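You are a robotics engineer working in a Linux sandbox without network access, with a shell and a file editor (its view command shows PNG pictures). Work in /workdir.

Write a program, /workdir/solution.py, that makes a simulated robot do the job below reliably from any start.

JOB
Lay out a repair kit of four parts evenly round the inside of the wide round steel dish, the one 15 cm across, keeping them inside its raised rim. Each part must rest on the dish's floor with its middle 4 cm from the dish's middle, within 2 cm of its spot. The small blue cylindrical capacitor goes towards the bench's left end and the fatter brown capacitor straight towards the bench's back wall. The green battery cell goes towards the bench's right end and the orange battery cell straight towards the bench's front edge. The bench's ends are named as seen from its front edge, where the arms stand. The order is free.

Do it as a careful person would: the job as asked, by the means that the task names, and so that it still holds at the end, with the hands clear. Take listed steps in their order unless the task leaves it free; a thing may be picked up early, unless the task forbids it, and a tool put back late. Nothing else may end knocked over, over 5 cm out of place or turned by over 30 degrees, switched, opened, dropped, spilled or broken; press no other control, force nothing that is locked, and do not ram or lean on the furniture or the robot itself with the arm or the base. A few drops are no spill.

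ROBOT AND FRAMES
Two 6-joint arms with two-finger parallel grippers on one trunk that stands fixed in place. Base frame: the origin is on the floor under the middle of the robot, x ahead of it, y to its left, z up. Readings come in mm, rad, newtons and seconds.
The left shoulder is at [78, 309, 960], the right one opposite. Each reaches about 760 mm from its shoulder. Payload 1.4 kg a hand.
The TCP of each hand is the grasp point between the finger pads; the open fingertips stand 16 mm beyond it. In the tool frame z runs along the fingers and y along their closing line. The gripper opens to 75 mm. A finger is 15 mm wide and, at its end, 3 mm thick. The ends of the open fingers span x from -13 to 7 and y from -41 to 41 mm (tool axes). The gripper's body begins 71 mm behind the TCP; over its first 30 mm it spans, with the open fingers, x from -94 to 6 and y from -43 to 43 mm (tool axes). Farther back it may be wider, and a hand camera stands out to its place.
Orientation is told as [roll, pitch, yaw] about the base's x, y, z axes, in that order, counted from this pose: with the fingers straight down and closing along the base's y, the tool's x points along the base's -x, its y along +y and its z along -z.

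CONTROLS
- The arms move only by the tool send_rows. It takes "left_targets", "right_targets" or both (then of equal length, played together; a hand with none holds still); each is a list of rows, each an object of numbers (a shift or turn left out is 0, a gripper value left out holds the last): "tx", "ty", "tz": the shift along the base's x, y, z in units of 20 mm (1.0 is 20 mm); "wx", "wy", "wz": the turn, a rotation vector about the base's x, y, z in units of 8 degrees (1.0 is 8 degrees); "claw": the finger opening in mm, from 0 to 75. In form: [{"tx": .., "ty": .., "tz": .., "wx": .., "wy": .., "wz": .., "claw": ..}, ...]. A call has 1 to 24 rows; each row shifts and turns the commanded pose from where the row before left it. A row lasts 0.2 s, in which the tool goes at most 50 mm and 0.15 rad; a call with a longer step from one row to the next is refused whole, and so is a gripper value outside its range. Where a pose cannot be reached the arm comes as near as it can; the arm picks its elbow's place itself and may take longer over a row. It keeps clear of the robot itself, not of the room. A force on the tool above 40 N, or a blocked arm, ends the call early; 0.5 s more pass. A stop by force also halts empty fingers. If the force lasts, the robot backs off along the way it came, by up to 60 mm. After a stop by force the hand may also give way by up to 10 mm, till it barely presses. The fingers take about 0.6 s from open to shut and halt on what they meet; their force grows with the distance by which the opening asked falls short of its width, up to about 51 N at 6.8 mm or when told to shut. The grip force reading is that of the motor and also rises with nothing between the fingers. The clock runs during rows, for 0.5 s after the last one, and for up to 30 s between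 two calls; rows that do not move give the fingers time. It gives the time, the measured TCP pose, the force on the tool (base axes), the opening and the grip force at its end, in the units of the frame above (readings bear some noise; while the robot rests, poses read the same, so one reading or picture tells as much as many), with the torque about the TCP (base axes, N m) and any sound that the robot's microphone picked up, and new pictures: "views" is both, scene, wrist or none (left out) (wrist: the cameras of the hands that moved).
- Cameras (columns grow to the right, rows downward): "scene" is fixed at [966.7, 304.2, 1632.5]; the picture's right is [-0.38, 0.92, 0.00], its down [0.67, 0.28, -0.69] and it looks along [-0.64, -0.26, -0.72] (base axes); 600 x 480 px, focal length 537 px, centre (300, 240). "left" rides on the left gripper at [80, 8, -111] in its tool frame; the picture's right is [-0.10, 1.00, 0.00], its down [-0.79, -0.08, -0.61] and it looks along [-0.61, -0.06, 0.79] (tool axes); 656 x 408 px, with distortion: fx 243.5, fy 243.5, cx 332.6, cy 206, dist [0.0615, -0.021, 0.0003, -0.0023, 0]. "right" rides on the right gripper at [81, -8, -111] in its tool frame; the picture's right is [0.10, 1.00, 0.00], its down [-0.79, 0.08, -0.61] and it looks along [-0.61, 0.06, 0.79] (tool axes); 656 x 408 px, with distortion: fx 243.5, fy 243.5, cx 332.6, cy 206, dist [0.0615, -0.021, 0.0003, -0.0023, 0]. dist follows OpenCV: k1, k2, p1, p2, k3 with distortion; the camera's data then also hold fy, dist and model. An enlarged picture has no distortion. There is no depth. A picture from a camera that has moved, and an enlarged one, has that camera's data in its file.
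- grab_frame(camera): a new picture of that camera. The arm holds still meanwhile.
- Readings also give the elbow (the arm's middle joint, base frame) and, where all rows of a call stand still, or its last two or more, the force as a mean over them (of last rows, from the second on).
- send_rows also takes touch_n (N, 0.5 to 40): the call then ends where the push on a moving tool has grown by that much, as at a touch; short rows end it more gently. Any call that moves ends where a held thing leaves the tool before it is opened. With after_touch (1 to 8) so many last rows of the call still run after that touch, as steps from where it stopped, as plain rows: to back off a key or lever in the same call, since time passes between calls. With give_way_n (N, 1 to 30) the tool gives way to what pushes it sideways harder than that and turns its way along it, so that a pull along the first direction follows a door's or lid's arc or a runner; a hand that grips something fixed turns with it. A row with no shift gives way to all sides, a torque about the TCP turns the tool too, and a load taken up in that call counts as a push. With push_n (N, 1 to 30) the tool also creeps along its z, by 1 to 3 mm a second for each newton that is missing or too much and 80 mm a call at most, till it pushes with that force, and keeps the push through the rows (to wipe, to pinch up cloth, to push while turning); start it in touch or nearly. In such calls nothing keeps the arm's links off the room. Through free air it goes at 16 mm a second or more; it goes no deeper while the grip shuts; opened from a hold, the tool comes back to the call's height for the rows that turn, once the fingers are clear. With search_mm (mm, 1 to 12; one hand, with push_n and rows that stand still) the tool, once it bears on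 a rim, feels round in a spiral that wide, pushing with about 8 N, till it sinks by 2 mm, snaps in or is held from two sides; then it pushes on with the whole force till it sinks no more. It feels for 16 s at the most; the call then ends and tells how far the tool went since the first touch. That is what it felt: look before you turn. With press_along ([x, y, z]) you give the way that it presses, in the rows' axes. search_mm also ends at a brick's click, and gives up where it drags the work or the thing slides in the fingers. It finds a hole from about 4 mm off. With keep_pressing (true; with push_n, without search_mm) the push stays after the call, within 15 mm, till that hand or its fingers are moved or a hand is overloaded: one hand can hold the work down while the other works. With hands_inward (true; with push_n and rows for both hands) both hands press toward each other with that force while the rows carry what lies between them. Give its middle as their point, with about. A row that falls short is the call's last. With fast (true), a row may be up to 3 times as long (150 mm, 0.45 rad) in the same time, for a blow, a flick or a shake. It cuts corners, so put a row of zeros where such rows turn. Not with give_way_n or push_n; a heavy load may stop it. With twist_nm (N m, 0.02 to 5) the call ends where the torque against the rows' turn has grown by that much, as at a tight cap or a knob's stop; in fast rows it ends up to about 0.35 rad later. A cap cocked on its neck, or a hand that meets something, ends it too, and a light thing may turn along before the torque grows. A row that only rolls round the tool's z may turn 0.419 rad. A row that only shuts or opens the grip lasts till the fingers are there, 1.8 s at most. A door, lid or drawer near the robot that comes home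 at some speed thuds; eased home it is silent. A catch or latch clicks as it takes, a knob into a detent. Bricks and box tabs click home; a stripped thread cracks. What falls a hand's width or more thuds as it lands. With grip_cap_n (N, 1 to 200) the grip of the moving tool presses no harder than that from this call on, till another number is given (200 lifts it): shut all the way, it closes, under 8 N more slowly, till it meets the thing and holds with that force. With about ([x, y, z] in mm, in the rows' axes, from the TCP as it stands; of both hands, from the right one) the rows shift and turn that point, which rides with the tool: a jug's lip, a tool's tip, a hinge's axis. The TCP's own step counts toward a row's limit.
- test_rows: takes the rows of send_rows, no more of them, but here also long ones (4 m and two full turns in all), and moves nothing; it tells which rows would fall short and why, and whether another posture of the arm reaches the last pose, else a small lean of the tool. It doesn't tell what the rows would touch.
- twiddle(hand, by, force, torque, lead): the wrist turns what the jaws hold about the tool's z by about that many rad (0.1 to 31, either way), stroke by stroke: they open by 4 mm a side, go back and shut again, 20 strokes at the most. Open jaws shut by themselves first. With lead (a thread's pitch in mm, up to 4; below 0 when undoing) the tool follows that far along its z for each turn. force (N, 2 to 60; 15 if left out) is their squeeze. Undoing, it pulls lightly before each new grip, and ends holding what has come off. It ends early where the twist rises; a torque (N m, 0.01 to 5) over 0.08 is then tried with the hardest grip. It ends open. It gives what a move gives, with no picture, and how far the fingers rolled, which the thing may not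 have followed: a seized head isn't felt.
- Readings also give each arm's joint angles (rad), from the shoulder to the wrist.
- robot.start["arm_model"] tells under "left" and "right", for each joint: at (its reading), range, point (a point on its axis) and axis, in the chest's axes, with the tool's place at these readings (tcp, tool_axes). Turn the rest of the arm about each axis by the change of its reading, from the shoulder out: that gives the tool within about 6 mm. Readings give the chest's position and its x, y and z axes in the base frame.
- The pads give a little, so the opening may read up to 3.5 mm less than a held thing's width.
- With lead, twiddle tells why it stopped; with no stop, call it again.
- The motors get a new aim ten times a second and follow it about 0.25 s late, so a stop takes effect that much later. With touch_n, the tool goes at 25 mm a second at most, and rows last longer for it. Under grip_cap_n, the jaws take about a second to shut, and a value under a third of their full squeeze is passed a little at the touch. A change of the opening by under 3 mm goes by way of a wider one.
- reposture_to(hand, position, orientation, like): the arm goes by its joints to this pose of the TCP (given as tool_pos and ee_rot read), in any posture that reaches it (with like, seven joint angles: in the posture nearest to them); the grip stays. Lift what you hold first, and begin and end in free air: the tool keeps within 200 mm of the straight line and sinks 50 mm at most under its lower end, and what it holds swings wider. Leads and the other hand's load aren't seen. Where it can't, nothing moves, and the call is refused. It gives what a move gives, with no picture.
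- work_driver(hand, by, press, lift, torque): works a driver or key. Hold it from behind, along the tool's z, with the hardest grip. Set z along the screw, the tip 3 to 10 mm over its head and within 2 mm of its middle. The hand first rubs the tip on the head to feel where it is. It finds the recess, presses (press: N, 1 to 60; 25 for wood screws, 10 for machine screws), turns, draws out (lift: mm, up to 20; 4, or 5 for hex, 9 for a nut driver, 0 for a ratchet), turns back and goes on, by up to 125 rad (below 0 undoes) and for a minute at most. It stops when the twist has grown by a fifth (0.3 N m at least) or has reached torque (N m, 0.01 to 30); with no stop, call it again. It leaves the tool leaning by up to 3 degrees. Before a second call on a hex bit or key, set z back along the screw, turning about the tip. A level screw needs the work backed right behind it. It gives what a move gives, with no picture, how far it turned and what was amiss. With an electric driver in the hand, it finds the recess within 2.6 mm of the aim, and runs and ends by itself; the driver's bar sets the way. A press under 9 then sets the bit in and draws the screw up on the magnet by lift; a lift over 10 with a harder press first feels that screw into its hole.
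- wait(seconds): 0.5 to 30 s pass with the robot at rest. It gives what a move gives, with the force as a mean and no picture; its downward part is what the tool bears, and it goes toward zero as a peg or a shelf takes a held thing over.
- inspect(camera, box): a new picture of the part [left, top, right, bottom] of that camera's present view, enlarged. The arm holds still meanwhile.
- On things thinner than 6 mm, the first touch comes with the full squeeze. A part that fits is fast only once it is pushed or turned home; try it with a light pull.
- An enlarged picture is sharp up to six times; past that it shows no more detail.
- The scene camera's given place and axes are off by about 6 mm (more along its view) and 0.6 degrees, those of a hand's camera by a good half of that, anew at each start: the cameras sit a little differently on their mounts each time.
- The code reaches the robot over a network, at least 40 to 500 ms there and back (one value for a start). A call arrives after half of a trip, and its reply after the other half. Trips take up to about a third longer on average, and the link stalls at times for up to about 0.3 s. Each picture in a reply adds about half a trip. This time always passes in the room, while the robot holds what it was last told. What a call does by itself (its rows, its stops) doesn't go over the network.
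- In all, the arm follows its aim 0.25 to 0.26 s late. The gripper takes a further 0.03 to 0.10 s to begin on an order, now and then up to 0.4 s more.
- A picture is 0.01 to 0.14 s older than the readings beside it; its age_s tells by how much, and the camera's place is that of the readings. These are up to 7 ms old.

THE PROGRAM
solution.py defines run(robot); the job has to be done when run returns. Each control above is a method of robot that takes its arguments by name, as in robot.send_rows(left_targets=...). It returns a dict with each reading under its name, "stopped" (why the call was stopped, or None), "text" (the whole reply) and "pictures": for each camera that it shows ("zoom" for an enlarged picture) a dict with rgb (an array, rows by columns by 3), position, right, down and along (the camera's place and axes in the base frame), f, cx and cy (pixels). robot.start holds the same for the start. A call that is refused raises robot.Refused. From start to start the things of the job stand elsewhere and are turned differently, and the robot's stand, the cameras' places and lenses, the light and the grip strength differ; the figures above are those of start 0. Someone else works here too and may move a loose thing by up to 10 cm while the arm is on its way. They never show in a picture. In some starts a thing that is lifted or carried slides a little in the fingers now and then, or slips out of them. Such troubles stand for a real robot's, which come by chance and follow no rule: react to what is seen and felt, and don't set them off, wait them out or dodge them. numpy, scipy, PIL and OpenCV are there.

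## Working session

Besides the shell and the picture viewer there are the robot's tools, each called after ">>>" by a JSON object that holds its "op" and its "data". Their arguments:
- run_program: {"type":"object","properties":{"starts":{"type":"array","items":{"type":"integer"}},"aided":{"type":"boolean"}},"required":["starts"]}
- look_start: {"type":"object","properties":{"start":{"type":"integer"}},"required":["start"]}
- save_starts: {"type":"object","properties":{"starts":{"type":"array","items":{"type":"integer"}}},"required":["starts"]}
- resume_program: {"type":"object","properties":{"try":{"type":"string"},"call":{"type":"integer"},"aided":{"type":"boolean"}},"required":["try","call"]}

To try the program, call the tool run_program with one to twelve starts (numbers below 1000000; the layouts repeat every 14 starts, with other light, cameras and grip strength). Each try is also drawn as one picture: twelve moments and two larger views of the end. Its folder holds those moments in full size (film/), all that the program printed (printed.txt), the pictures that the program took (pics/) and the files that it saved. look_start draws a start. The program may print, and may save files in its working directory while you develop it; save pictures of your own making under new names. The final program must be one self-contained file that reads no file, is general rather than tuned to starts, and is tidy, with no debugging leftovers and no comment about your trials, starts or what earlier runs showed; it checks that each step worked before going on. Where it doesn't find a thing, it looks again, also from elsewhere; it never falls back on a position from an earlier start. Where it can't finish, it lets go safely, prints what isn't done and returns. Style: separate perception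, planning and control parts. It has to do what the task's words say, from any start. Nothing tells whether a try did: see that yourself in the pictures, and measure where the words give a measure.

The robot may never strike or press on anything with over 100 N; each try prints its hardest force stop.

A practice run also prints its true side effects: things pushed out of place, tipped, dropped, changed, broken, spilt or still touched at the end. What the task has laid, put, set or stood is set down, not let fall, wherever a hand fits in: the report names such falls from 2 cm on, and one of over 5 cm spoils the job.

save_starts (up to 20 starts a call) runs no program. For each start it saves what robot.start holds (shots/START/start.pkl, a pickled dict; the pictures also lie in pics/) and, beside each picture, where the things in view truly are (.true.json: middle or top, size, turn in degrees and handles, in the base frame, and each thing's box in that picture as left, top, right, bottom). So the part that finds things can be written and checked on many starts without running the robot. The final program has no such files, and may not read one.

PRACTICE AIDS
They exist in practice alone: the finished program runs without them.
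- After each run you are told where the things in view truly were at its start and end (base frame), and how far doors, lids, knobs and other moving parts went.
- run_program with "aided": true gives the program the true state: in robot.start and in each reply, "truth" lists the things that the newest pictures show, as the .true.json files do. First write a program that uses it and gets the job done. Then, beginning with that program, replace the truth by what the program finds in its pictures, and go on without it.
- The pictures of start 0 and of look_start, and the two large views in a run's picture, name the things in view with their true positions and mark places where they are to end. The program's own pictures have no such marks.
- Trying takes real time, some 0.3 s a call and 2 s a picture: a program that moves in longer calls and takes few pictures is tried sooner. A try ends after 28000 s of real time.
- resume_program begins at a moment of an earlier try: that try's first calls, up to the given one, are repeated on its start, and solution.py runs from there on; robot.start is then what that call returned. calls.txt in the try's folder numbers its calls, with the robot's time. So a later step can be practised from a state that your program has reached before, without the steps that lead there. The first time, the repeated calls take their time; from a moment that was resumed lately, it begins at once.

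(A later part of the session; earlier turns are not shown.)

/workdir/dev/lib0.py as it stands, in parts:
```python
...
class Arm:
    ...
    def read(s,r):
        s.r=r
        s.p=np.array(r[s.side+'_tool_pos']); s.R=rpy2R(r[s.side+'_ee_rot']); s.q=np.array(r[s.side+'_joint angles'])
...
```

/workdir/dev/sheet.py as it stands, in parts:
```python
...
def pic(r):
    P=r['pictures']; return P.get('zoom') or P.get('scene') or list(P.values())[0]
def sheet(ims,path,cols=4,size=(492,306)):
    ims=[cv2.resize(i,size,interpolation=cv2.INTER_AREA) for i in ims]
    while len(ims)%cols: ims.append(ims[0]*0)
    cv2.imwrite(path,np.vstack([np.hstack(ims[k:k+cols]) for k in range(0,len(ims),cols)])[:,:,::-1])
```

```bash
cd /workdir; cat src/c_dish.py src/d_part.py
```

```text
@dataclass
class DishFit:
    rim: np.ndarray      # the middle of the rim, once the camera is turned by tilt
    tilt: np.ndarray     # the turn of the camera that makes the dish level
    support: float       # the share of the visible outline that lies on an edge


EDGE_BINS = 8


def edge_responses(view, tolerance):
    """For each direction, how strongly a clean edge of it runs within tolerance of each pixel."""
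    grey = view.detail()
    gx, gy = cv2.Sobel(grey, -1, 1, 0) / 8, cv2.Sobel(grey, -1, 0, 1) / 8
    strength, angle = np.tanh(np.hypot(gx, gy) / 0.025), np.arctan2(gy, gx)
    disc = cv2.getStructuringElement(cv2.MORPH_ELLIPSE, (2 * tolerance + 1,) * 2)
    maps = np.array([cv2.dilate(strength * np.cos(angle - k * np.pi / EDGE_BINS) ** 8, disc)
                     for k in range(EDGE_BINS)], np.float32)
    maps -= 0.7 * np.roll(maps, EDGE_BINS // 2, 0)
    maps[:, view.hidden > 0] = 0.25
    maps[:, [0, -1], :] = maps[:, :, [0, -1]] = 0.25
    return maps


def dish_outline(view, poses, count):
    """Pixels, outward normals and visibility of the rim (first) and of the ring round the floor.

    A pose is the rim's middle and the dish's apparent turn about x and y.
    """
    middles = poses[..., None, :3]
    axes = np.swapaxes(turn(np.concatenate([poses[..., 3:], 0 * poses[..., :1]], -1)), -1, -2)
    spokes, normal = heading(np.linspace(0, 2 * np.pi, count, endpoint=False)) @ axes, axes[..., 2:, :]
    ring = middles + FLOOR_RADIUS * spokes - RING_DEPTH * normal
    pixels = view.project(np.stack([middles + RIM_RADIUS * spokes, ring], -3))
    along = np.roll(pixels, -1, -2) - np.roll(pixels, 1, -2)
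    outward = unit(np.stack([-along[..., 1], along[..., 0]], -1))
    sight = view.origin - ring
    through = ring + sight * RING_DEPTH / np.maximum(np.sum(sight * normal, -1, keepdims=True), 1.0)
    open_to_view = np.linalg.norm(through - middles, axis=-1) < RIM_INNER_RADIUS - 2
    return pixels, outward, np.stack([np.ones_like(open_to_view), open_to_view], -2)


def best_dish_poses(view, responses, poses, count):
    """The poses whose outlines lie best on the picture's edges, the best first."""
    scores = []
    for batch in np.array_split(poses, len(poses) // 3000 + 1):
        pixels, outward, visible = dish_outline(view, batch, 40)
        bins = np.rint(np.arctan2(outward[..., 1], outward[..., 0]) * EDGE_BINS / np.pi).astype(int)
        values = responses[(bins % EDGE_BINS, *view.index(pixels))]
        scores.append((values * visible).sum((1, 2)) / visible.sum((1, 2)))
    return poses[np.argsort(-np.concatenate(scores))[:count]]


def refine_dish(view, pose, tilt_spread):
    """Pulls the dish's outline onto the nearest edges."""
    grey = view.detail()
    scale = view.f / np.linalg.norm(pose[:3] - view.origin)
    for reach in np.maximum(np.array([3.5, 2.5, 2.0, 1.5]) * scale, 2.5):
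        pixels, outward, visible = dish_outline(view, pose, 120)
        steps = np.arange(-reach, reach + 0.01, 0.25)
        profiles = sample(grey, pixels[..., None, :] + steps[:, None] * outward[..., None, :])
        slopes = np.gradient(profiles, 0.25, axis=-1)
        # The rim ends in a bright lip; the ring may be lighter or darker than the wall.
        slopes = np.stack([np.maximum(-slopes[0], 0.4 * slopes[0]), np.abs(slopes[1])])
        best = np.argmax(slopes * (1 - 0.5 * (steps / reach) ** 2), -1)
        edges = pixels + steps[best][..., None] * outward
        seen = visible & view.shows(pixels)
        clear = seen & (np.take_along_axis(slopes, best[..., None], -1)[..., 0] > 0.008)
        if seen[0].sum() < 50 or clear[0].sum() < 30:
            return None
        weights = clear * np.array([[1.0], [0.6]])

        def misses(values):
            return np.sum((dish_outline(view, values, 120)[0] - edges) * outward, -1)

        pose = least_squares(lambda values: np.r_[(misses(values) * weights).ravel(), values[3:] / tilt_spread],
                             pose, loss="soft_l1", f_scale=0.5, x_scale=[1, 1, 1, 0.01, 0.01], max_nfev=15).x
    on_edge = clear & (np.abs(misses(pose)) < max(0.9, 0.7 * scale))
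    support = (on_edge[0].sum() + 0.5 * on_edge[1].sum()) / (seen[0].sum() + 0.5 * seen[1].sum())
    tilt = -np.r_[pose[3:], 0.0]
    return DishFit(view.pivot + turn(tilt) @ (pose[:3] - view.pivot), tilt, support)


def find_dish(view, guess, spread, tilt_spread):
    """The best fit of the dish within spread (x, y, z) of the guess, or None."""
    scale = view.f / np.linalg.norm(guess - view.origin)
    step = max(5.0, 3.0 / scale)
    pitch = np.array([step, step, 1.6 * step, np.radians(4), np.radians(4)])
    limits = np.r_[spread, tilt_spread, tilt_spread]
    middle = np.r_[guess, 0.0, 0.0]
    poses = middle + grid(*[p * np.arange(-(half // p), half // p + 1) for p, half in zip(pitch, limits)])
    poses = poses[(view.depth(poses[:, :3]) > 40) & view.shows(view.project(poses[:, :3]), margin=-60)]
    if not len(poses):
        return None
    tolerance = int(np.clip(0.5 * step * scale, 2, 5))
    poses = best_dish_poses(view, edge_responses(view, tolerance), poses, 150)
    responses, random = edge_responses(view, (tolerance + 1) // 2), np.random.default_rng(0)
    for width, keep in ((0.5, 80), (0.4, 50), (0.3, 30), (0.2, 20), (0.15, 12)):
        trials = np.repeat(poses, 4000 // len(poses), 0)
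        trials = np.clip(trials + width * pitch * random.normal(size=trials.shape), middle - limits, middle + limits)
        poses = best_dish_poses(view, responses, np.vstack([poses, trials]), keep)
    fits = [refine_dish(view, pose, max(tilt_spread, 1e-4)) for pose in poses[::4]]
    return max(filter(None, fits), key=lambda fit: fit.support, default=None)


@dataclass
class Part:
    """Where a part lies."""
    kind: Kind
    centre: np.ndarray   # of the coloured cylinder
    axis: np.ndarray     # points to the tail
    error: float = 0.0   # how far the fitted outline misses the blob, in mm
    tail_sure: bool = False

    @property
    def middle(self):
        """Its middle: that of its length, or with thin leads nearer that of its body."""
        share = 0.35 if self.kind.leads else 0.5
        return self.centre + self.axis * self.kind.tail * share * self.tail_sure

    def spine(self, count=9):
        """Points along its axis from end to end, and its radius at each."""
        kind = self.kind
        along = np.linspace(-kind.sleeve / 2, kind.sleeve / 2 + kind.tail, count)
        radii = np.where(kind.leads & (along > kind.sleeve / 2 + 2), 4.0, kind.radius)
        return self.centre[..., None, :] + along[:, None] * self.axis[..., None, :], radii


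SUPPORT_DIRECTIONS = heading(np.linspace(0, 2 * np.pi, 36, endpoint=False))[:, :2]


def colour_mask(view, kind):
    """The pixels of the part's hue, with the picture's colour cast taken out."""
    logs = np.log(cv2.GaussianBlur(view.rgb.astype(np.float32), (0, 0), 0.7) + 12.0)
    red, green, blue = np.moveaxis(logs, -1, 0)
    chroma = np.stack([red - (green + blue) / 2, 0.866 * (green - blue)], -1)
    chroma -= np.median(chroma[::3, ::3].reshape(-1, 2), 0)
    hue = np.degrees(np.arctan2(chroma[..., 1], chroma[..., 0]))
    strong = np.linalg.norm(chroma, axis=-1) > 0.24
    return (strong & (hue > kind.hues[0]) & (hue < kind.hues[1])).astype(np.uint8)


def colour_blobs(view, kind, scale):
    """Pixel lists of the patches of the part's hue, joined across print and highlights."""
    mask = colour_mask(view, kind)
    if scale > 2.5:
        mask = cv2.morphologyEx(mask, cv2.MORPH_OPEN, np.ones((2, 2), np.uint8))
    gap = 2 * int(np.clip(0.3 * kind.radius * scale, 1, 20)) + 1
    joined = cv2.morphologyEx(mask, cv2.MORPH_CLOSE, cv2.getStructuringElement(cv2.MORPH_ELLIPSE, (gap, gap)))
    count, labels, stats, _ = cv2.connectedComponentsWithStats(joined)
    return [np.argwhere(labels == k)[:, ::-1].astype(float)
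            for k in range(1, count) if stats[k, cv2.CC_STAT_AREA] >= 12]


def across_axis(view, centre, axis):
    """Unit vectors square to the axis: the one that faces the camera, and the one across the view."""
    sight = view.origin - centre
    facing = unit(sight - axis * (sight @ axis))
    return facing, np.cross(axis, facing)


def sleeve_outline(view, kind, centre, axis):
    """Pixels on the two ends of the coloured cylinder; a white band hides the back of its end."""
    facing, across = across_axis(view, centre, axis)
    ends = []
    for side in (-1, 1):
        angles = np.linspace(-1, 1, 25) * (np.pi if side < 0 or kind.leads else np.pi / 2)
        ring = np.outer(np.cos(angles), facing) + np.outer(np.sin(angles), across)
        ends.append(centre + side * axis * kind.sleeve / 2 + kind.radius * ring)
    return view.project(np.vstack(ends))


def tail_evidence(view, kind, centre, axis):
    """How much the picture looks like leads or a white band beyond this end of the cylinder."""
    facing, across = across_axis(view, centre, axis)
    end = centre + axis * kind.sleeve / 2
    if kind.leads:
        spots = grid(np.linspace(7, 12, 6), np.linspace(-6, 6, 61))
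        lines = sample(view.detail(), view.project(end + spots @ np.array([axis, across]))).reshape(6, -1)
        return 8 * np.median(lines.max(1))
    spots = grid(np.linspace(2, 5, 4), np.linspace(-0.8, 0.8, 7))
    band = end + np.outer(spots[:, 0], axis) + kind.radius * (
        np.outer(np.cos(spots[:, 1]), facing) + np.outer(np.sin(spots[:, 1]), across))
    return 2 * np.log(np.median(sample(view.rgb.min(-1).astype(np.float32), view.project(band))) + 20)


def fit_outline(view, kind, blob, place, start, spread):
    """Fits the cylinder to a blob. place turns the free values into its centre and axis."""
    reach = (blob @ SUPPORT_DIRECTIONS.T).max(0) + 0.3
    scale = view.f / view.depth(place(start)[0])
    noise = 0.25 + 0.5 / scale

    def misses(values):
        return ((sleeve_outline(view, kind, *place(values)) @ SUPPORT_DIRECTIONS.T).max(0) - reach) / scale

    values = least_squares(lambda values: np.r_[0.5 * misses(values) / noise, (values - start) / spread],
                           start, loss="soft_l1", x_scale=np.minimum(spread, 10.0), max_nfev=30).x
    return Part(kind, *place(values), error=float(np.sqrt(np.mean(misses(values) ** 2))))


def fit_lying_part(view, kind, blob, floor, floor_spread):
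    """Fits a part lying level at about this floor height to a blob."""
    def place(values):
        return values[:3], heading(values[3])

    centre = view.on_plane(blob.mean(0), floor + kind.radius)
    flat = view.on_plane(blob, floor + kind.radius)[:, :2] - centre[:2]
    long_way = np.linalg.eigh(flat.T @ flat)[1][:, 1]
    angle = np.arctan2(long_way[1], long_way[0])
    spread = np.array([60.0, 60.0, floor_spread, 3.0])
    best = min((fit_outline(view, kind, blob, place, np.r_[centre, angle + swing], spread)
                for swing in (0.0, -0.7, 0.7)), key=lambda part: part.error)
    flipped = replace(best, axis=-best.axis)
    if not kind.leads:
        start = np.r_[best.centre[:2], centre[2], np.arctan2(-best.axis[1], -best.axis[0])]
        flipped = fit_outline(view, kind, blob, place, start, spread)
    lead = np.subtract(*(tail_evidence(view, kind, part.centre, part.axis) for part in (best, flipped)))
    return replace(best if lead > 0 else flipped, tail_sure=bool(abs(lead) > 0.5))


def find_parts(view, kind, near, radius, floor, floor_spread):
    """Blobs within radius of a point that have the part's colour, size and shape, the best first."""
    found = []
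    for blob in colour_blobs(view, kind, view.f / max(view.depth(near), 80.0)):
        centre = view.on_plane(blob.mean(0), floor + kind.radius)
        if np.linalg.norm((centre - near)[:2]) > radius or view.depth(centre) < 40:
            continue
        scale = view.f / view.depth(centre)
        if not 0.22 < len(blob) / (2 * kind.radius * kind.sleeve * scale ** 2) < 2.6:
            continue
        part = fit_lying_part(view, kind, blob, floor, floor_spread)
        if part.error < 1.2 + 0.8 / scale and abs(part.centre[2] - kind.radius - floor) < 3 * floor_spread + 2:
            found.append(part)
    return sorted(found, key=lambda part: part.error)


def find_camera_shift(view, tcp, axes, opening):
    """How far the hand's camera sits from its given place (tool frame), by the fingers' outline.

    Also returns the share of the outline at which the finger is darker than what lies behind.
    """
    heights = np.linspace(1.5, 36, 24)
    sides = finger_edges(opening, heights)[:, 0]
    ends = finger_edges(opening - 1.2, np.zeros(6))[:, 0]
    points = np.concatenate([sides, ends], 1)
    outward = np.zeros_like(points)
    outward[:, :len(heights), 1] = [[-0.5], [0.5]]
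    outward[:, len(heights):, 2] = 1.0
    grey = np.log(cv2.GaussianBlur(view.rgb.mean(-1, dtype=np.float32), (0, 0), 1.0) + 10.0)

    def contrast(shifts, gap):
        outside, inside = (
            grey[view.index(view.project(tcp + ((points + way * gap * outward).reshape(-1, 3) - shifts[:, None]) @ axes.T))]
            for way in (1, -1))
        return np.tanh((outside - inside) / 0.25)

    shift = np.zeros(3)
    for half, step, gap in ((10.0, 0.8, 1.5), (1.6, 0.2, 0.7)):
        steps = np.arange(-half, half + 0.01, step)
        trials = shift + grid(steps, steps, steps)
        shift = trials[np.argmax(contrast(trials, gap).mean(1))]
    return shift, float(np.mean(contrast(shift[None], 1.0) > 0.3))
```

```bash
cd /workdir; cat dev/load.py dev/sheet.py dev/kin.py dev/lib0.py dev/an4.py dev/an7.py; cat solution.py
```

```text
import glob,sys,pickle,time,json
sys.path.insert(0,'dev')
from sheet import *
exec(''.join(open(f).read() for f in sorted(glob.glob('src/*.py'))))
np.set_printoptions(suppress=True,linewidth=220,precision=1)
def rpy2R(r): return Rotation.from_euler('xyz',r).as_matrix()@FINGERS_DOWN
def draw_dish(v,fit,im=None):
    im=v.rgb.copy() if im is None else im
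    if fit:
        px,n,vis=dish_outline(v.turned(fit.tilt),np.r_[fit.rim,0,0],60)
        for p in px[vis]: cv2.circle(im,tuple(np.rint(p).astype(int).tolist()),2,(255,0,0),-1)
    return im
import pickle,cv2,numpy as np,sys,glob
def pic(r):
    P=r['pictures']; return P.get('zoom') or P.get('scene') or list(P.values())[0]
def sheet(ims,path,cols=4,size=(492,306)):
    ims=[cv2.resize(i,size,interpolation=cv2.INTER_AREA) for i in ims]
    while len(ims)%cols: ims.append(ims[0]*0)
    cv2.imwrite(path,np.vstack([np.hstack(ims[k:k+cols]) for k in range(0,len(ims),cols)])[:,:,::-1])
import numpy as np
from scipy.spatial.transform import Rotation as Rot
R0=np.diag([-1.,1,-1])
def rv(v): return Rot.from_rotvec(v).as_matrix()
def rpy2R(r): return Rot.from_euler('xyz',r).as_matrix()@R0
class Kin:
    def __init__(s,start,side):
        m=start['arm_model'][side]
        s.c=np.array(start['chest position'])
        s.at=np.array(m['at']); s.rng=np.array(m['range']); s.pt=np.array(m['point']); s.ax=np.array(m['axis'])
        s.tcp=np.array(m['tcp']); s.R=np.array(m['tool_axes']).T
        s.J=[0,1,3,4,5,6]
    def fk(s,q,jac=False):
        R=np.eye(3); t=np.zeros(3); P=[];A=[]
        for j in s.J:
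            a=s.ax[j]/np.linalg.norm(s.ax[j])
            P.append(R@s.pt[j]+t);A.append(R@a)
            Q=rv(a*(q[j]-s.at[j])); t=t+R@(s.pt[j]-Q@s.pt[j]); R=R@Q
        p=R@s.tcp+t
        if jac:
            P=np.array(P);A=np.array(A)
            return p+s.c,R@s.R,np.vstack([np.cross(A,p-P).T,200*A.T])
        return p+s.c,R@s.R
    def ik(s,p,R,q=None):
        q=s.at.copy() if q is None else q.copy()
        for i in range(60):
            pp,RR,J=s.fk(q,True)
            e=np.r_[p-pp,200*Rot.from_matrix(R@RR.T).as_rotvec()]
            if np.linalg.norm(e)<0.3: break
            d=np.linalg.solve(J.T@J+100*np.eye(6),J.T@e)
            d*=min(1,0.4/np.abs(d).max())
            q[s.J]+=d; q=np.clip(q,s.rng[:,0],s.rng[:,1])
        return q,np.linalg.norm(e)
import pickle,time
LOG=[]
def keep(tag,r):
    LOG.append((tag,r))
    pickle.dump(LOG,open('log.pkl','wb'))
class Arm:
    def __init__(s,robot,side):
        s.robot=robot;s.side=side;s.k=Kin(robot.start,side)
        s.read(robot.start); s.cp=s.p.copy(); s.cR=s.R.copy()
    def read(s,r):
        s.r=r
        s.p=np.array(r[s.side+'_tool_pos']); s.R=rpy2R(r[s.side+'_ee_rot']); s.q=np.array(r[s.side+'_joint angles'])
    def go(s,p=None,R=None,claw=None,step=35,hold=0,**kw):
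        p=s.cp if p is None else np.array(p,float); R=s.cR if R is None else R
        d=p-s.cp; w=Rot.from_matrix(R@s.cR.T).as_rotvec()
        n=int(max(1,np.ceil(np.linalg.norm(d)/step),np.ceil(np.linalg.norm(w)/0.14)))
        row=dict(zip(['tx','ty','tz','wx','wy','wz'],map(float,np.r_[d/n/20,w/n/np.radians(8)])))
        if claw is not None: row['claw']=claw
        rows=[row]*n+[{'tx':0.}]*hold
        while rows:
            r=s.robot.send_rows(**{s.side+'_targets':rows[:24]},**kw); rows=rows[24:]
        s.cp=p;s.cR=R; s.read(r)
        print(s.side,'t',r['time_s'],'cmd',np.round(p,1),'err',np.round(s.p-p,1),'rot',np.round(np.degrees(Rot.from_matrix(s.R@R.T).as_rotvec()),2),'F',r[s.side+'_force'],'open',r[s.side+'_opening'],r[s.side+'_gripper_force'],r['stopped'])
        return r
def proj(c,P):
    d=np.array(P,float)-c['position']; z=d@c['along']
    return np.stack([c['cx']+c['f']*(d@c['right'])/z,c['cy']+c['f']*(d@c['down'])/z],-1)
def zoom(robot,cam,uv,w,h=None):
    h=h or w*0.8
    return robot.inspect(camera=cam,box=[int(uv[0]-w/2),int(uv[1]-h/2),int(uv[0]+w/2),int(uv[1]+h/2)])
exec(open('dev/load.py').read())
ims=[]
def hv(r,side):
    v=View(pic(r)); p=np.array(r[side+'_tool_pos']); R=rpy2R(r[side+'_ee_rot']); v.pivot=p; o=r[side+'_opening']/2
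    for s in(-1,1): v.hide(p+np.array([[7,s*o,16],[7,s*(o+3),16],[-7,s*o,16],[7,s*(o+25),-60],[7,s*o,-60],[-90,s*o,-60],[-90,s*(o+25),-60]])@R.T,8)
    v.hide(p+grid([-94,10],[-65,65],[-100,-62])@R.T,8)
    return v,p,R
if __name__=='__main__':
  for s in (0,4,6,9,10):
    L=pickle.load(open(f'runs/005_start{s}/log.pkl','rb'))
    D=[np.array(t['centre']) for t in L[0][1]['truth'] if 'dish' in t['name']][0]+[0,0,21]
    for side in('left','right'):
      o=[]
      for t,r in L:
        if t==side+' dish':
            v,p,R=hv(r,side)
            t0=time.time(); f=find_dish(v,D,(30,30,20),np.radians(8.1))
            o.append('%.1f,%.1f|%.0f,%.0f,%.0f|%.2f'%(*np.degrees(f.tilt[:2]),*(f.rim-D),f.support))
            ims.append((f.support,draw_dish(v,f)))
      print(s,side,'  '.join(o),round(time.time()-t0,1))
  ims.sort(key=lambda a:a[0])
  sheet([i for s,i in ims[:6]],'dev/a.png',cols=3,size=(656,408))
exec(open('dev/load.py').read())
def kind_of(T,t):
    if t['name']=='capacitor': return KIT[0] if t['size'][1]<13 else KIT[1]
    if t['name']=='battery cell':
        return KIT[2] if t['centre'][0]==min(x['centre'][0] for x in T if x['name']=='battery cell') else KIT[3]
def draw_part(v,p,im):
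    h=cv2.convexHull(np.rint(sleeve_outline(v,p.kind,p.centre,p.axis)).astype('i4')); cv2.polylines(im,[h],True,(255,255,0),1)
    a=np.rint(v.project(p.spine(2)[0])).astype(int).tolist(); cv2.line(im,a[0],a[1],(255,0,255),1); return im
if __name__=='__main__':
  ims=[]
  for s in (0,4,6,9,10):
    L=pickle.load(open(f'runs/005_start{s}/log.pkl','rb'))
    T=L[0][1]['truth']
    for side,nm in(('left','capacitor'),('right','battery cell')):
        r=[r for t,r in L if t==side+' tips'][1]
        p=np.array(r[side+'_tool_pos']) if side+'_tool_pos' in r else None
        if p is None: print(r.keys())
        Z=[(r,L[i-1][1]) for i,(t,r) in enumerate(L) if t==side+' zoom']; P=[t for t in T if t['name']==nm]
        o=[]
        for i,(r,r0) in enumerate(Z):
            t=P[i//2]; k=kind_of(T,t); v=View(pic(r)); c=np.array(t['centre'])
            F=find_parts(v,k,c,60,850,12)
            if not F: o.append('none'); ims.append(v.rgb); continue
            f=F[0]; m=f.centre+f.axis*k.tail/2
            o.append('%s %s yaw %.0f e%.2f %d'%(k.name[:3],m-c,np.degrees(np.arctan2(f.axis[1],f.axis[0])),f.error,f.tail_sure))
            ims.append(draw_part(v,f,v.rgb.copy()))
        print(s,side,' | '.join(o))
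        break_=0
  sheet([i[:,150:500] for i in ims[16:24]+ims[24:26]+ims[29:31]],'dev/a.png',cols=6,size=(320,373))
import numpy as np
from scipy.spatial.transform import Rotation as Rot
R0=np.diag([-1.,1,-1])
def rv(v): return Rot.from_rotvec(v).as_matrix()
def rpy2R(r): return Rot.from_euler('xyz',r).as_matrix()@R0
class Kin:
    def __init__(s,start,side):
        m=start['arm_model'][side]
        s.c=np.array(start['chest position'])
        s.at=np.array(m['at']); s.rng=np.array(m['range']); s.pt=np.array(m['point']); s.ax=np.array(m['axis'])
        s.tcp=np.array(m['tcp']); s.R=np.array(m['tool_axes']).T
        s.J=[0,1,3,4,5,6]
    def fk(s,q,jac=False):
        R=np.eye(3); t=np.zeros(3); P=[];A=[]
        for j in s.J:
            a=s.ax[j]/np.linalg.norm(s.ax[j])
            P.append(R@s.pt[j]+t);A.append(R@a)
            Q=rv(a*(q[j]-s.at[j])); t=t+R@(s.pt[j]-Q@s.pt[j]); R=R@Q
        p=R@s.tcp+t
        if jac:
            P=np.array(P);A=np.array(A)
            return p+s.c,R@s.R,np.vstack([np.cross(A,p-P).T,200*A.T])
        return p+s.c,R@s.R
    def ik(s,p,R,q=None):
        q=s.at.copy() if q is None else q.copy()
        for i in range(60):
            pp,RR,J=s.fk(q,True)
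            e=np.r_[p-pp,200*Rot.from_matrix(R@RR.T).as_rotvec()]
            if np.linalg.norm(e)<0.3: break
            d=np.linalg.solve(J.T@J+100*np.eye(6),J.T@e)
            d*=min(1,0.4/np.abs(d).max())
            q[s.J]+=d; q=np.clip(q,s.rng[:,0],s.rng[:,1])
        return q,np.linalg.norm(e)
import pickle,time
LOG=[]
def keep(tag,r):
    LOG.append((tag,r))
    pickle.dump(LOG,open('log.pkl','wb'))
class Arm:
    def __init__(s,robot,side):
        s.robot=robot;s.side=side;s.k=Kin(robot.start,side)
        s.read(robot.start); s.cp=s.p.copy(); s.cR=s.R.copy()
    def read(s,r):
        s.r=r
        s.p=np.array(r[s.side+'_tool_pos']); s.R=rpy2R(r[s.side+'_ee_rot']); s.q=np.array(r[s.side+'_joint angles'])
    def go(s,p=None,R=None,claw=None,step=35,hold=0,**kw):
        p=s.cp if p is None else np.array(p,float); R=s.cR if R is None else R
        d=p-s.cp; w=Rot.from_matrix(R@s.cR.T).as_rotvec()
        n=int(max(1,np.ceil(np.linalg.norm(d)/step),np.ceil(np.linalg.norm(w)/0.14)))
        row=dict(zip(['tx','ty','tz','wx','wy','wz'],map(float,np.r_[d/n/20,w/n/np.radians(8)])))
        if claw is not None: row['claw']=claw
        rows=[row]*n+[{'tx':0.}]*hold
        while rows:
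            r=s.robot.send_rows(**{s.side+'_targets':rows[:24]},**kw); rows=rows[24:]
        s.cp=p;s.cR=R; s.read(r)

        return r
def proj(c,P):
    d=np.array(P,float)-c['position']; z=d@c['along']
    return np.stack([c['cx']+c['f']*(d@c['right'])/z,c['cy']+c['f']*(d@c['down'])/z],-1)
def zoom(robot,cam,uv,w,h=None):
    h=h or w*0.8
    return robot.inspect(camera=cam,box=[int(uv[0]-w/2),int(uv[1]-h/2),int(uv[0]+w/2),int(uv[1]+h/2)])
def hand(az,al,be=0):
    az,al,be=np.radians([az,al,be])
    return rv([0,0,az-np.pi])@rv([be,0,0])@rv([0,-al,0])@R0
def keep(tag,r): LOG.append((tag,r))
def run(robot):
    T=robot.start['truth']; keep('start',robot.start)
    sc=robot.start['pictures']['scene']
    D=[np.array(t['centre']) for t in T if 'dish' in t['name']][0]
    keep('scene dish',zoom(robot,'scene',proj(sc,D),150))
    for t in T:
        if t['name'] in('capacitor','battery cell'):
            try: keep('scene part',zoom(robot,'scene',proj(sc,t['centre']),100))
            except robot.Refused as e: print(e)
    AA={s:Arm(robot,s) for s in('left','right')}
    for side,sg in(('left',1),('right',-1)):
        A=AA[side]
        A.go([260,400*sg,1020],hand(180,10),claw=26)
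    for side,sg,nm in (('left',1,'capacitor'),('right',-1,'battery cell')):
        A=AA[side]
        base=np.array([60,300*sg])
        def go(p,R,claw,tag):
            p=np.array(p,float)
            for extra in range(0,40,3):
                u=p[:2]-base; u/=np.linalg.norm(u)
                R2=rv(np.radians(extra)*np.array([u[1],-u[0],0]))@R
                q,e=A.k.ik(p+[0,0,25],R2,A.q)
                if e<1: break
            r=A.go(p+[0,0,5],R2,claw=claw,views='wrist'); r['cmd']=(A.cp,A.cR); keep(side+' '+tag,r); return r
        for cl in (0,60):
            r=A.go(claw=cl,hold=4); keep(side+' tips',robot.inspect(camera=side,box=[252,130,412,230]))
        for t in T:
            if t['name']==nm:
                P=np.array(t['centre'])
                for h in (85,45):
                    r=go(P+[0,0,h],hand(90*sg,22),26,'part')
                    c=r['pictures'][side]
                    keep(side+' zoom',zoom(robot,side,proj(c,P),160,100))
                A.go(A.cp+[-20,0,30])
        for az,al,off in ((90*sg,25,[40,0,0]),(180,30,[0,40*sg,0]),(135*sg,25,[-40,0,0])):
            D=[np.array(t['centre']) for t in LOG[-1][1]['truth']+T if 'dish' in t['name']][0]
            go(D+off+[0,0,75],hand(az,al),14,'dish')
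            go(D+off+[0,0,55],hand(az,al),14,'dish')
        go(D+[-50,30*sg,110],hand(135*sg,15),14,'dish')
        A.go([260,400*sg,1020],hand(180,10),claw=26)
    pickle.dump(LOG,open('log.pkl','wb'))
```

View /workdir/start0/pics/000_scene.png

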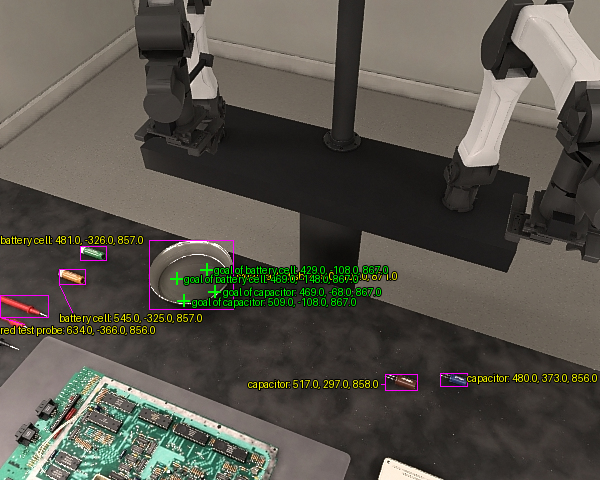

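```bash
cd /workdir; cat dev/an5.py; python -c "
import pickle,json,numpy as np
s=pickle.load(open('shots/0/start.pkl','rb'))
print(s.keys())
print(json.dumps(s['arm_model'],indent=None))
print(s['text'][:3000])
"; ls shots/0 shots/0/pics; cat shots/0/pics/*scene.true.json | head -c 3000
```

```text
exec(open('dev/load.py').read())
for s in range(20):
    d=pickle.load(open(f'shots/{s}/start.pkl','rb'))
    D=[np.array(t['centre']) for t in json.load(open(f'shots/{s}/pics/000_scene.true.json'))['things'] if 'dish' in t['name']][0]+[0,0,21]
    v=View(d['pictures']['scene']); t0=time.time()
    f=find_dish(v,np.array([520,0,892.]),(240,450,40),0)
    print(s,f.rim-D,round(f.support,2),round(time.time()-t0,1),end=' | ')
dict_keys(['stopped', 'text', 'time_s', 'left_tool_pos', 'left_ee_rot', 'left_force', 'left_ft_torque', 'left_opening', 'left_gripper_force', 'left_joint angles', 'left_elbow', 'right_tool_pos', 'right_ee_rot', 'right_force', 'right_ft_torque', 'right_opening', 'right_gripper_force', 'right_joint angles', 'right_elbow', 'chest position', 'chest axes', 'pictures', 'arm_model'])
{"left": {"at": [-0.48904, 0.09931, 0.0, 1.56329, 1.47131, 1.58371, -0.48485], "range": [[-2.58309, 3.01942], [-1.53589, 2.05949], [0.0, 0.0], [0.03491, 3.05433], [-1.53589, 1.53589], [0.03491, 3.10669], [-2.05949, 2.05949]], "point": [[60.0, 300.0, -40.9], [77.7, 309.4, 0.0], [77.7, 309.4, 0.0], [100.8, 321.7, 262.7], [321.0, 438.9, 300.0], [356.4, 457.7, 226.3], [321.5, 439.7, 190.7]], "axis": [[0.0, 0.0, -1.0], [-0.4698, 0.8828, 0.0], [0.0, 0.0, 0.0], [-0.4698, 0.8828, 0.0], [-0.4698, 0.8828, 0.0], [0.8828, 0.4698, 0.0076], [-0.0006, -0.015, 0.9999]], "slides": [false, false, false, false, false, false, false], "tcp": [277.6, 441.5, 59.7], "tool_axes": [[-1.0, -0.0041, -0.0007], [-0.0041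, 0.9999, 0.015], [0.0006, 0.015, -0.9999]]}, "right": {"at": [0.41068, 0.05393, 0.0, 1.60448, 1.48109, 1.56329, 0.40823], "range": [[-2.58309, 3.01942], [-1.53589, 2.05949], [0.0, 0.0], [0.03491, 3.05433], [-1.53589, 1.53589], [0.03491, 3.10669], [-2.05949, 2.05949]], "point": [[60.0, -300.0, -40.9], [78.3, -292.0, 0.0], [78.3, -292.0, 0.0], [91.4, -286.3, 263.6], [319.9, -186.8, 301.9], [356.3, -171.0, 228.0], [320.1, -186.5, 192.6]], "axis": [[0.0, 0.0, 1.0], [-0.3992, 0.9168, 0.0], [0.0, 0.0, 0.0], [-0.3992, 0.9168, 0.0], [-0.3992, 0.9168, 0.0], [-0.9168, -0.3992, -0.0021], [-0.0011, 0.0077, -1.0]], "slides": [false, false, false, false, false, false, false], "tcp": [275.9, -185.6, 61.7], "tool_axes": [[-1.0, -0.0025, 0.001], [-0.0024, 1.0, 0.0077], [-0.0011, 0.0077, -1.0]]}}
time_s: 0.0
left_tool_pos: [277.7, 441.3, 1019.6]
left_ee_rot: [0.016, 0.0, 0.004]
left_force: [0.6, 0.0, -0.1]
left_ft_torque: [-0.01, 0.03, 0.01]
left_opening: 74.9
left_gripper_force: 0.0
left_joint angles: [-0.489, 0.099, 0.0, 1.564, 1.471, 1.583, -0.485]
left_elbow: [100.1, 320.2, 1224.6]
right_tool_pos: [275.9, -185.7, 1021.8]
right_ee_rot: [0.007, 0.002, 0.002]
right_force: [-1.2, 0.8, -0.3]
right_ft_torque: [0.0, -0.05, -0.02]
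right_opening: 75.1
right_gripper_force: 0.1
right_joint angles: [0.41, 0.054, 0.0, 1.604, 1.482, 1.564, 0.408]
right_elbow: [91.7, -286.4, 1224.9]
chest position: [0.0, -0.2, 960.0]
chest axes: [[1.0, -0.0002, 0.0], [0.0002, 1.0, 0.0], [0.0, 0.0, 1.0]]
shots/0:
pics
start.pkl

shots/0/pics:
000_left.json
000_left.png
000_left.true.json
000_right.json
000_right.png
000_right.true.json
000_scene.json
000_scene.png
000_scene.true.json
{"time_s": 0.0, "things": [{"name": "capacitor", "centre": [480.0, 373.0, 856.0], "size": [43.0, 12.0, 12.0], "yaw": -90.0, "tilt": 0, "foot_top_z": [850.0, 862.0], "box": [440, 373, 467, 386]}, {"name": "steel parts dish", "centre": [469.0, -108.0, 871.0], "size": [150.0, 146.0, 42.0], "yaw": -90.0, "tilt": 0, "foot_top_z": [850.0, 892.0], "box": [149, 240, 233, 309]}, {"name": "capacitor", "centre": [517.0, 297.0, 858.0], "size": [49.0, 15.0, 15.0], "yaw": -90.0, "tilt": 0, "foot_top_z": [850.0, 865.0], "box": [385, 374, 417, 390]}, {"name": "battery cell", "centre": [481.0, -326.0, 857.0], "size": [50.0, 14.0, 14.0], "yaw": -90.0, "tilt": 0, "foot_top_z": [850.0, 864.0], "box": [80, 246, 106, 260]}, {"name": "battery cell", "centre": [545.0, -325.0, 857.0], "size": [50.0, 14.0, 14.0], "yaw": -90.0, "tilt": 0, "foot_top_z": [850.0, 864.0], "box": [59, 269, 85, 284]}, {"name": "windowed chip", "centre": [653.0, 478.0, 859.0], "size": [37.0, 15.0, 7.0], "yaw": -92.0, "tilt": 0, "foot_top_z": [855.0, 862.0]}, {"name": "spare memory chip", "centre": [652.0, 535.0, 858.0], "size": [20.0, 8.0, 7.0], "yaw": -95.0, "tilt": 0, "foot_top_z": [855.0, 862.0]}, {"name": "blue wiping cloth", "centre": [474.0, 778.0, 851.0], "corners": [[556.0, 705.0, 851.0], [544.0, 862.0, 851.0], [387.0, 853.0, 851.0], [399.0, 696.0, 851.0]], "top_z": 853.0}, {"name": "tester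 socket lever", "centre": [685.0, 389.0, 901.0], "moves": "turns", "axis": [0.0, -1.0, 0.0], "pivot": [685.0, 389.0, 883.0], "now": 0.0, "shut_open": [0.0, 85.0]}, {"name": "chip tray", "centre": [672.0, 500.0, 854.0], "size": [120.0, 84.0, 9.0], "yaw": -90.0, "tilt": 0, "foot_top_z": [850.0, 859.0]}, {"name": "red test probe", "centre": [634.0, -366.0, 856.0], "size": [122.0, 13.0, 13.0], "yaw": -90.0, "tilt": 1, "foot_top_z": [848.0, 864.0], "box": [0, 295, 48, 317]}, {"name": "windowed chip", "centre": [691.0, 478.0, 859.0], "size": [37.0, 15.0, 7.0], "yaw": -87.0, "tilt": 0, "foot_top_z": [855.0, 862.0]}]}
```

```bash
cd /workdir; cat > dev/v1.py <<'E'
exec(open('dev/load.py').read())
L=pickle.load(open('runs/005_start6/log.pkl','rb'))
print([t for t,r in L])
ims=[pic(r)['rgb'] for t,r in L if t in('right tips','right zoom')][:6]+[pic(r)['rgb'] for t,r in L if t in('right dish',)][:4]+[pic(r)['rgb'] for t,r in L if t in('right part',)][:2]
sheet(ims,'dev/a.png',cols=3,size=(656,408))
E
python dev/v1.py
```

```text
['start', 'scene dish', 'scene part', 'scene part', 'scene part', 'scene part', 'left tips', 'left tips', 'left part', 'left zoom', 'left part', 'left zoom', 'left part', 'left zoom', 'left part', 'left zoom', 'left dish', 'left dish', 'left dish', 'left dish', 'left dish', 'left dish', 'left dish', 'right tips', 'right tips', 'right part', 'right zoom', 'right part', 'right zoom', 'right part', 'right zoom', 'right part', 'right zoom', 'right dish', 'right dish', 'right dish', 'right dish', 'right dish', 'right dish', 'right dish']
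```

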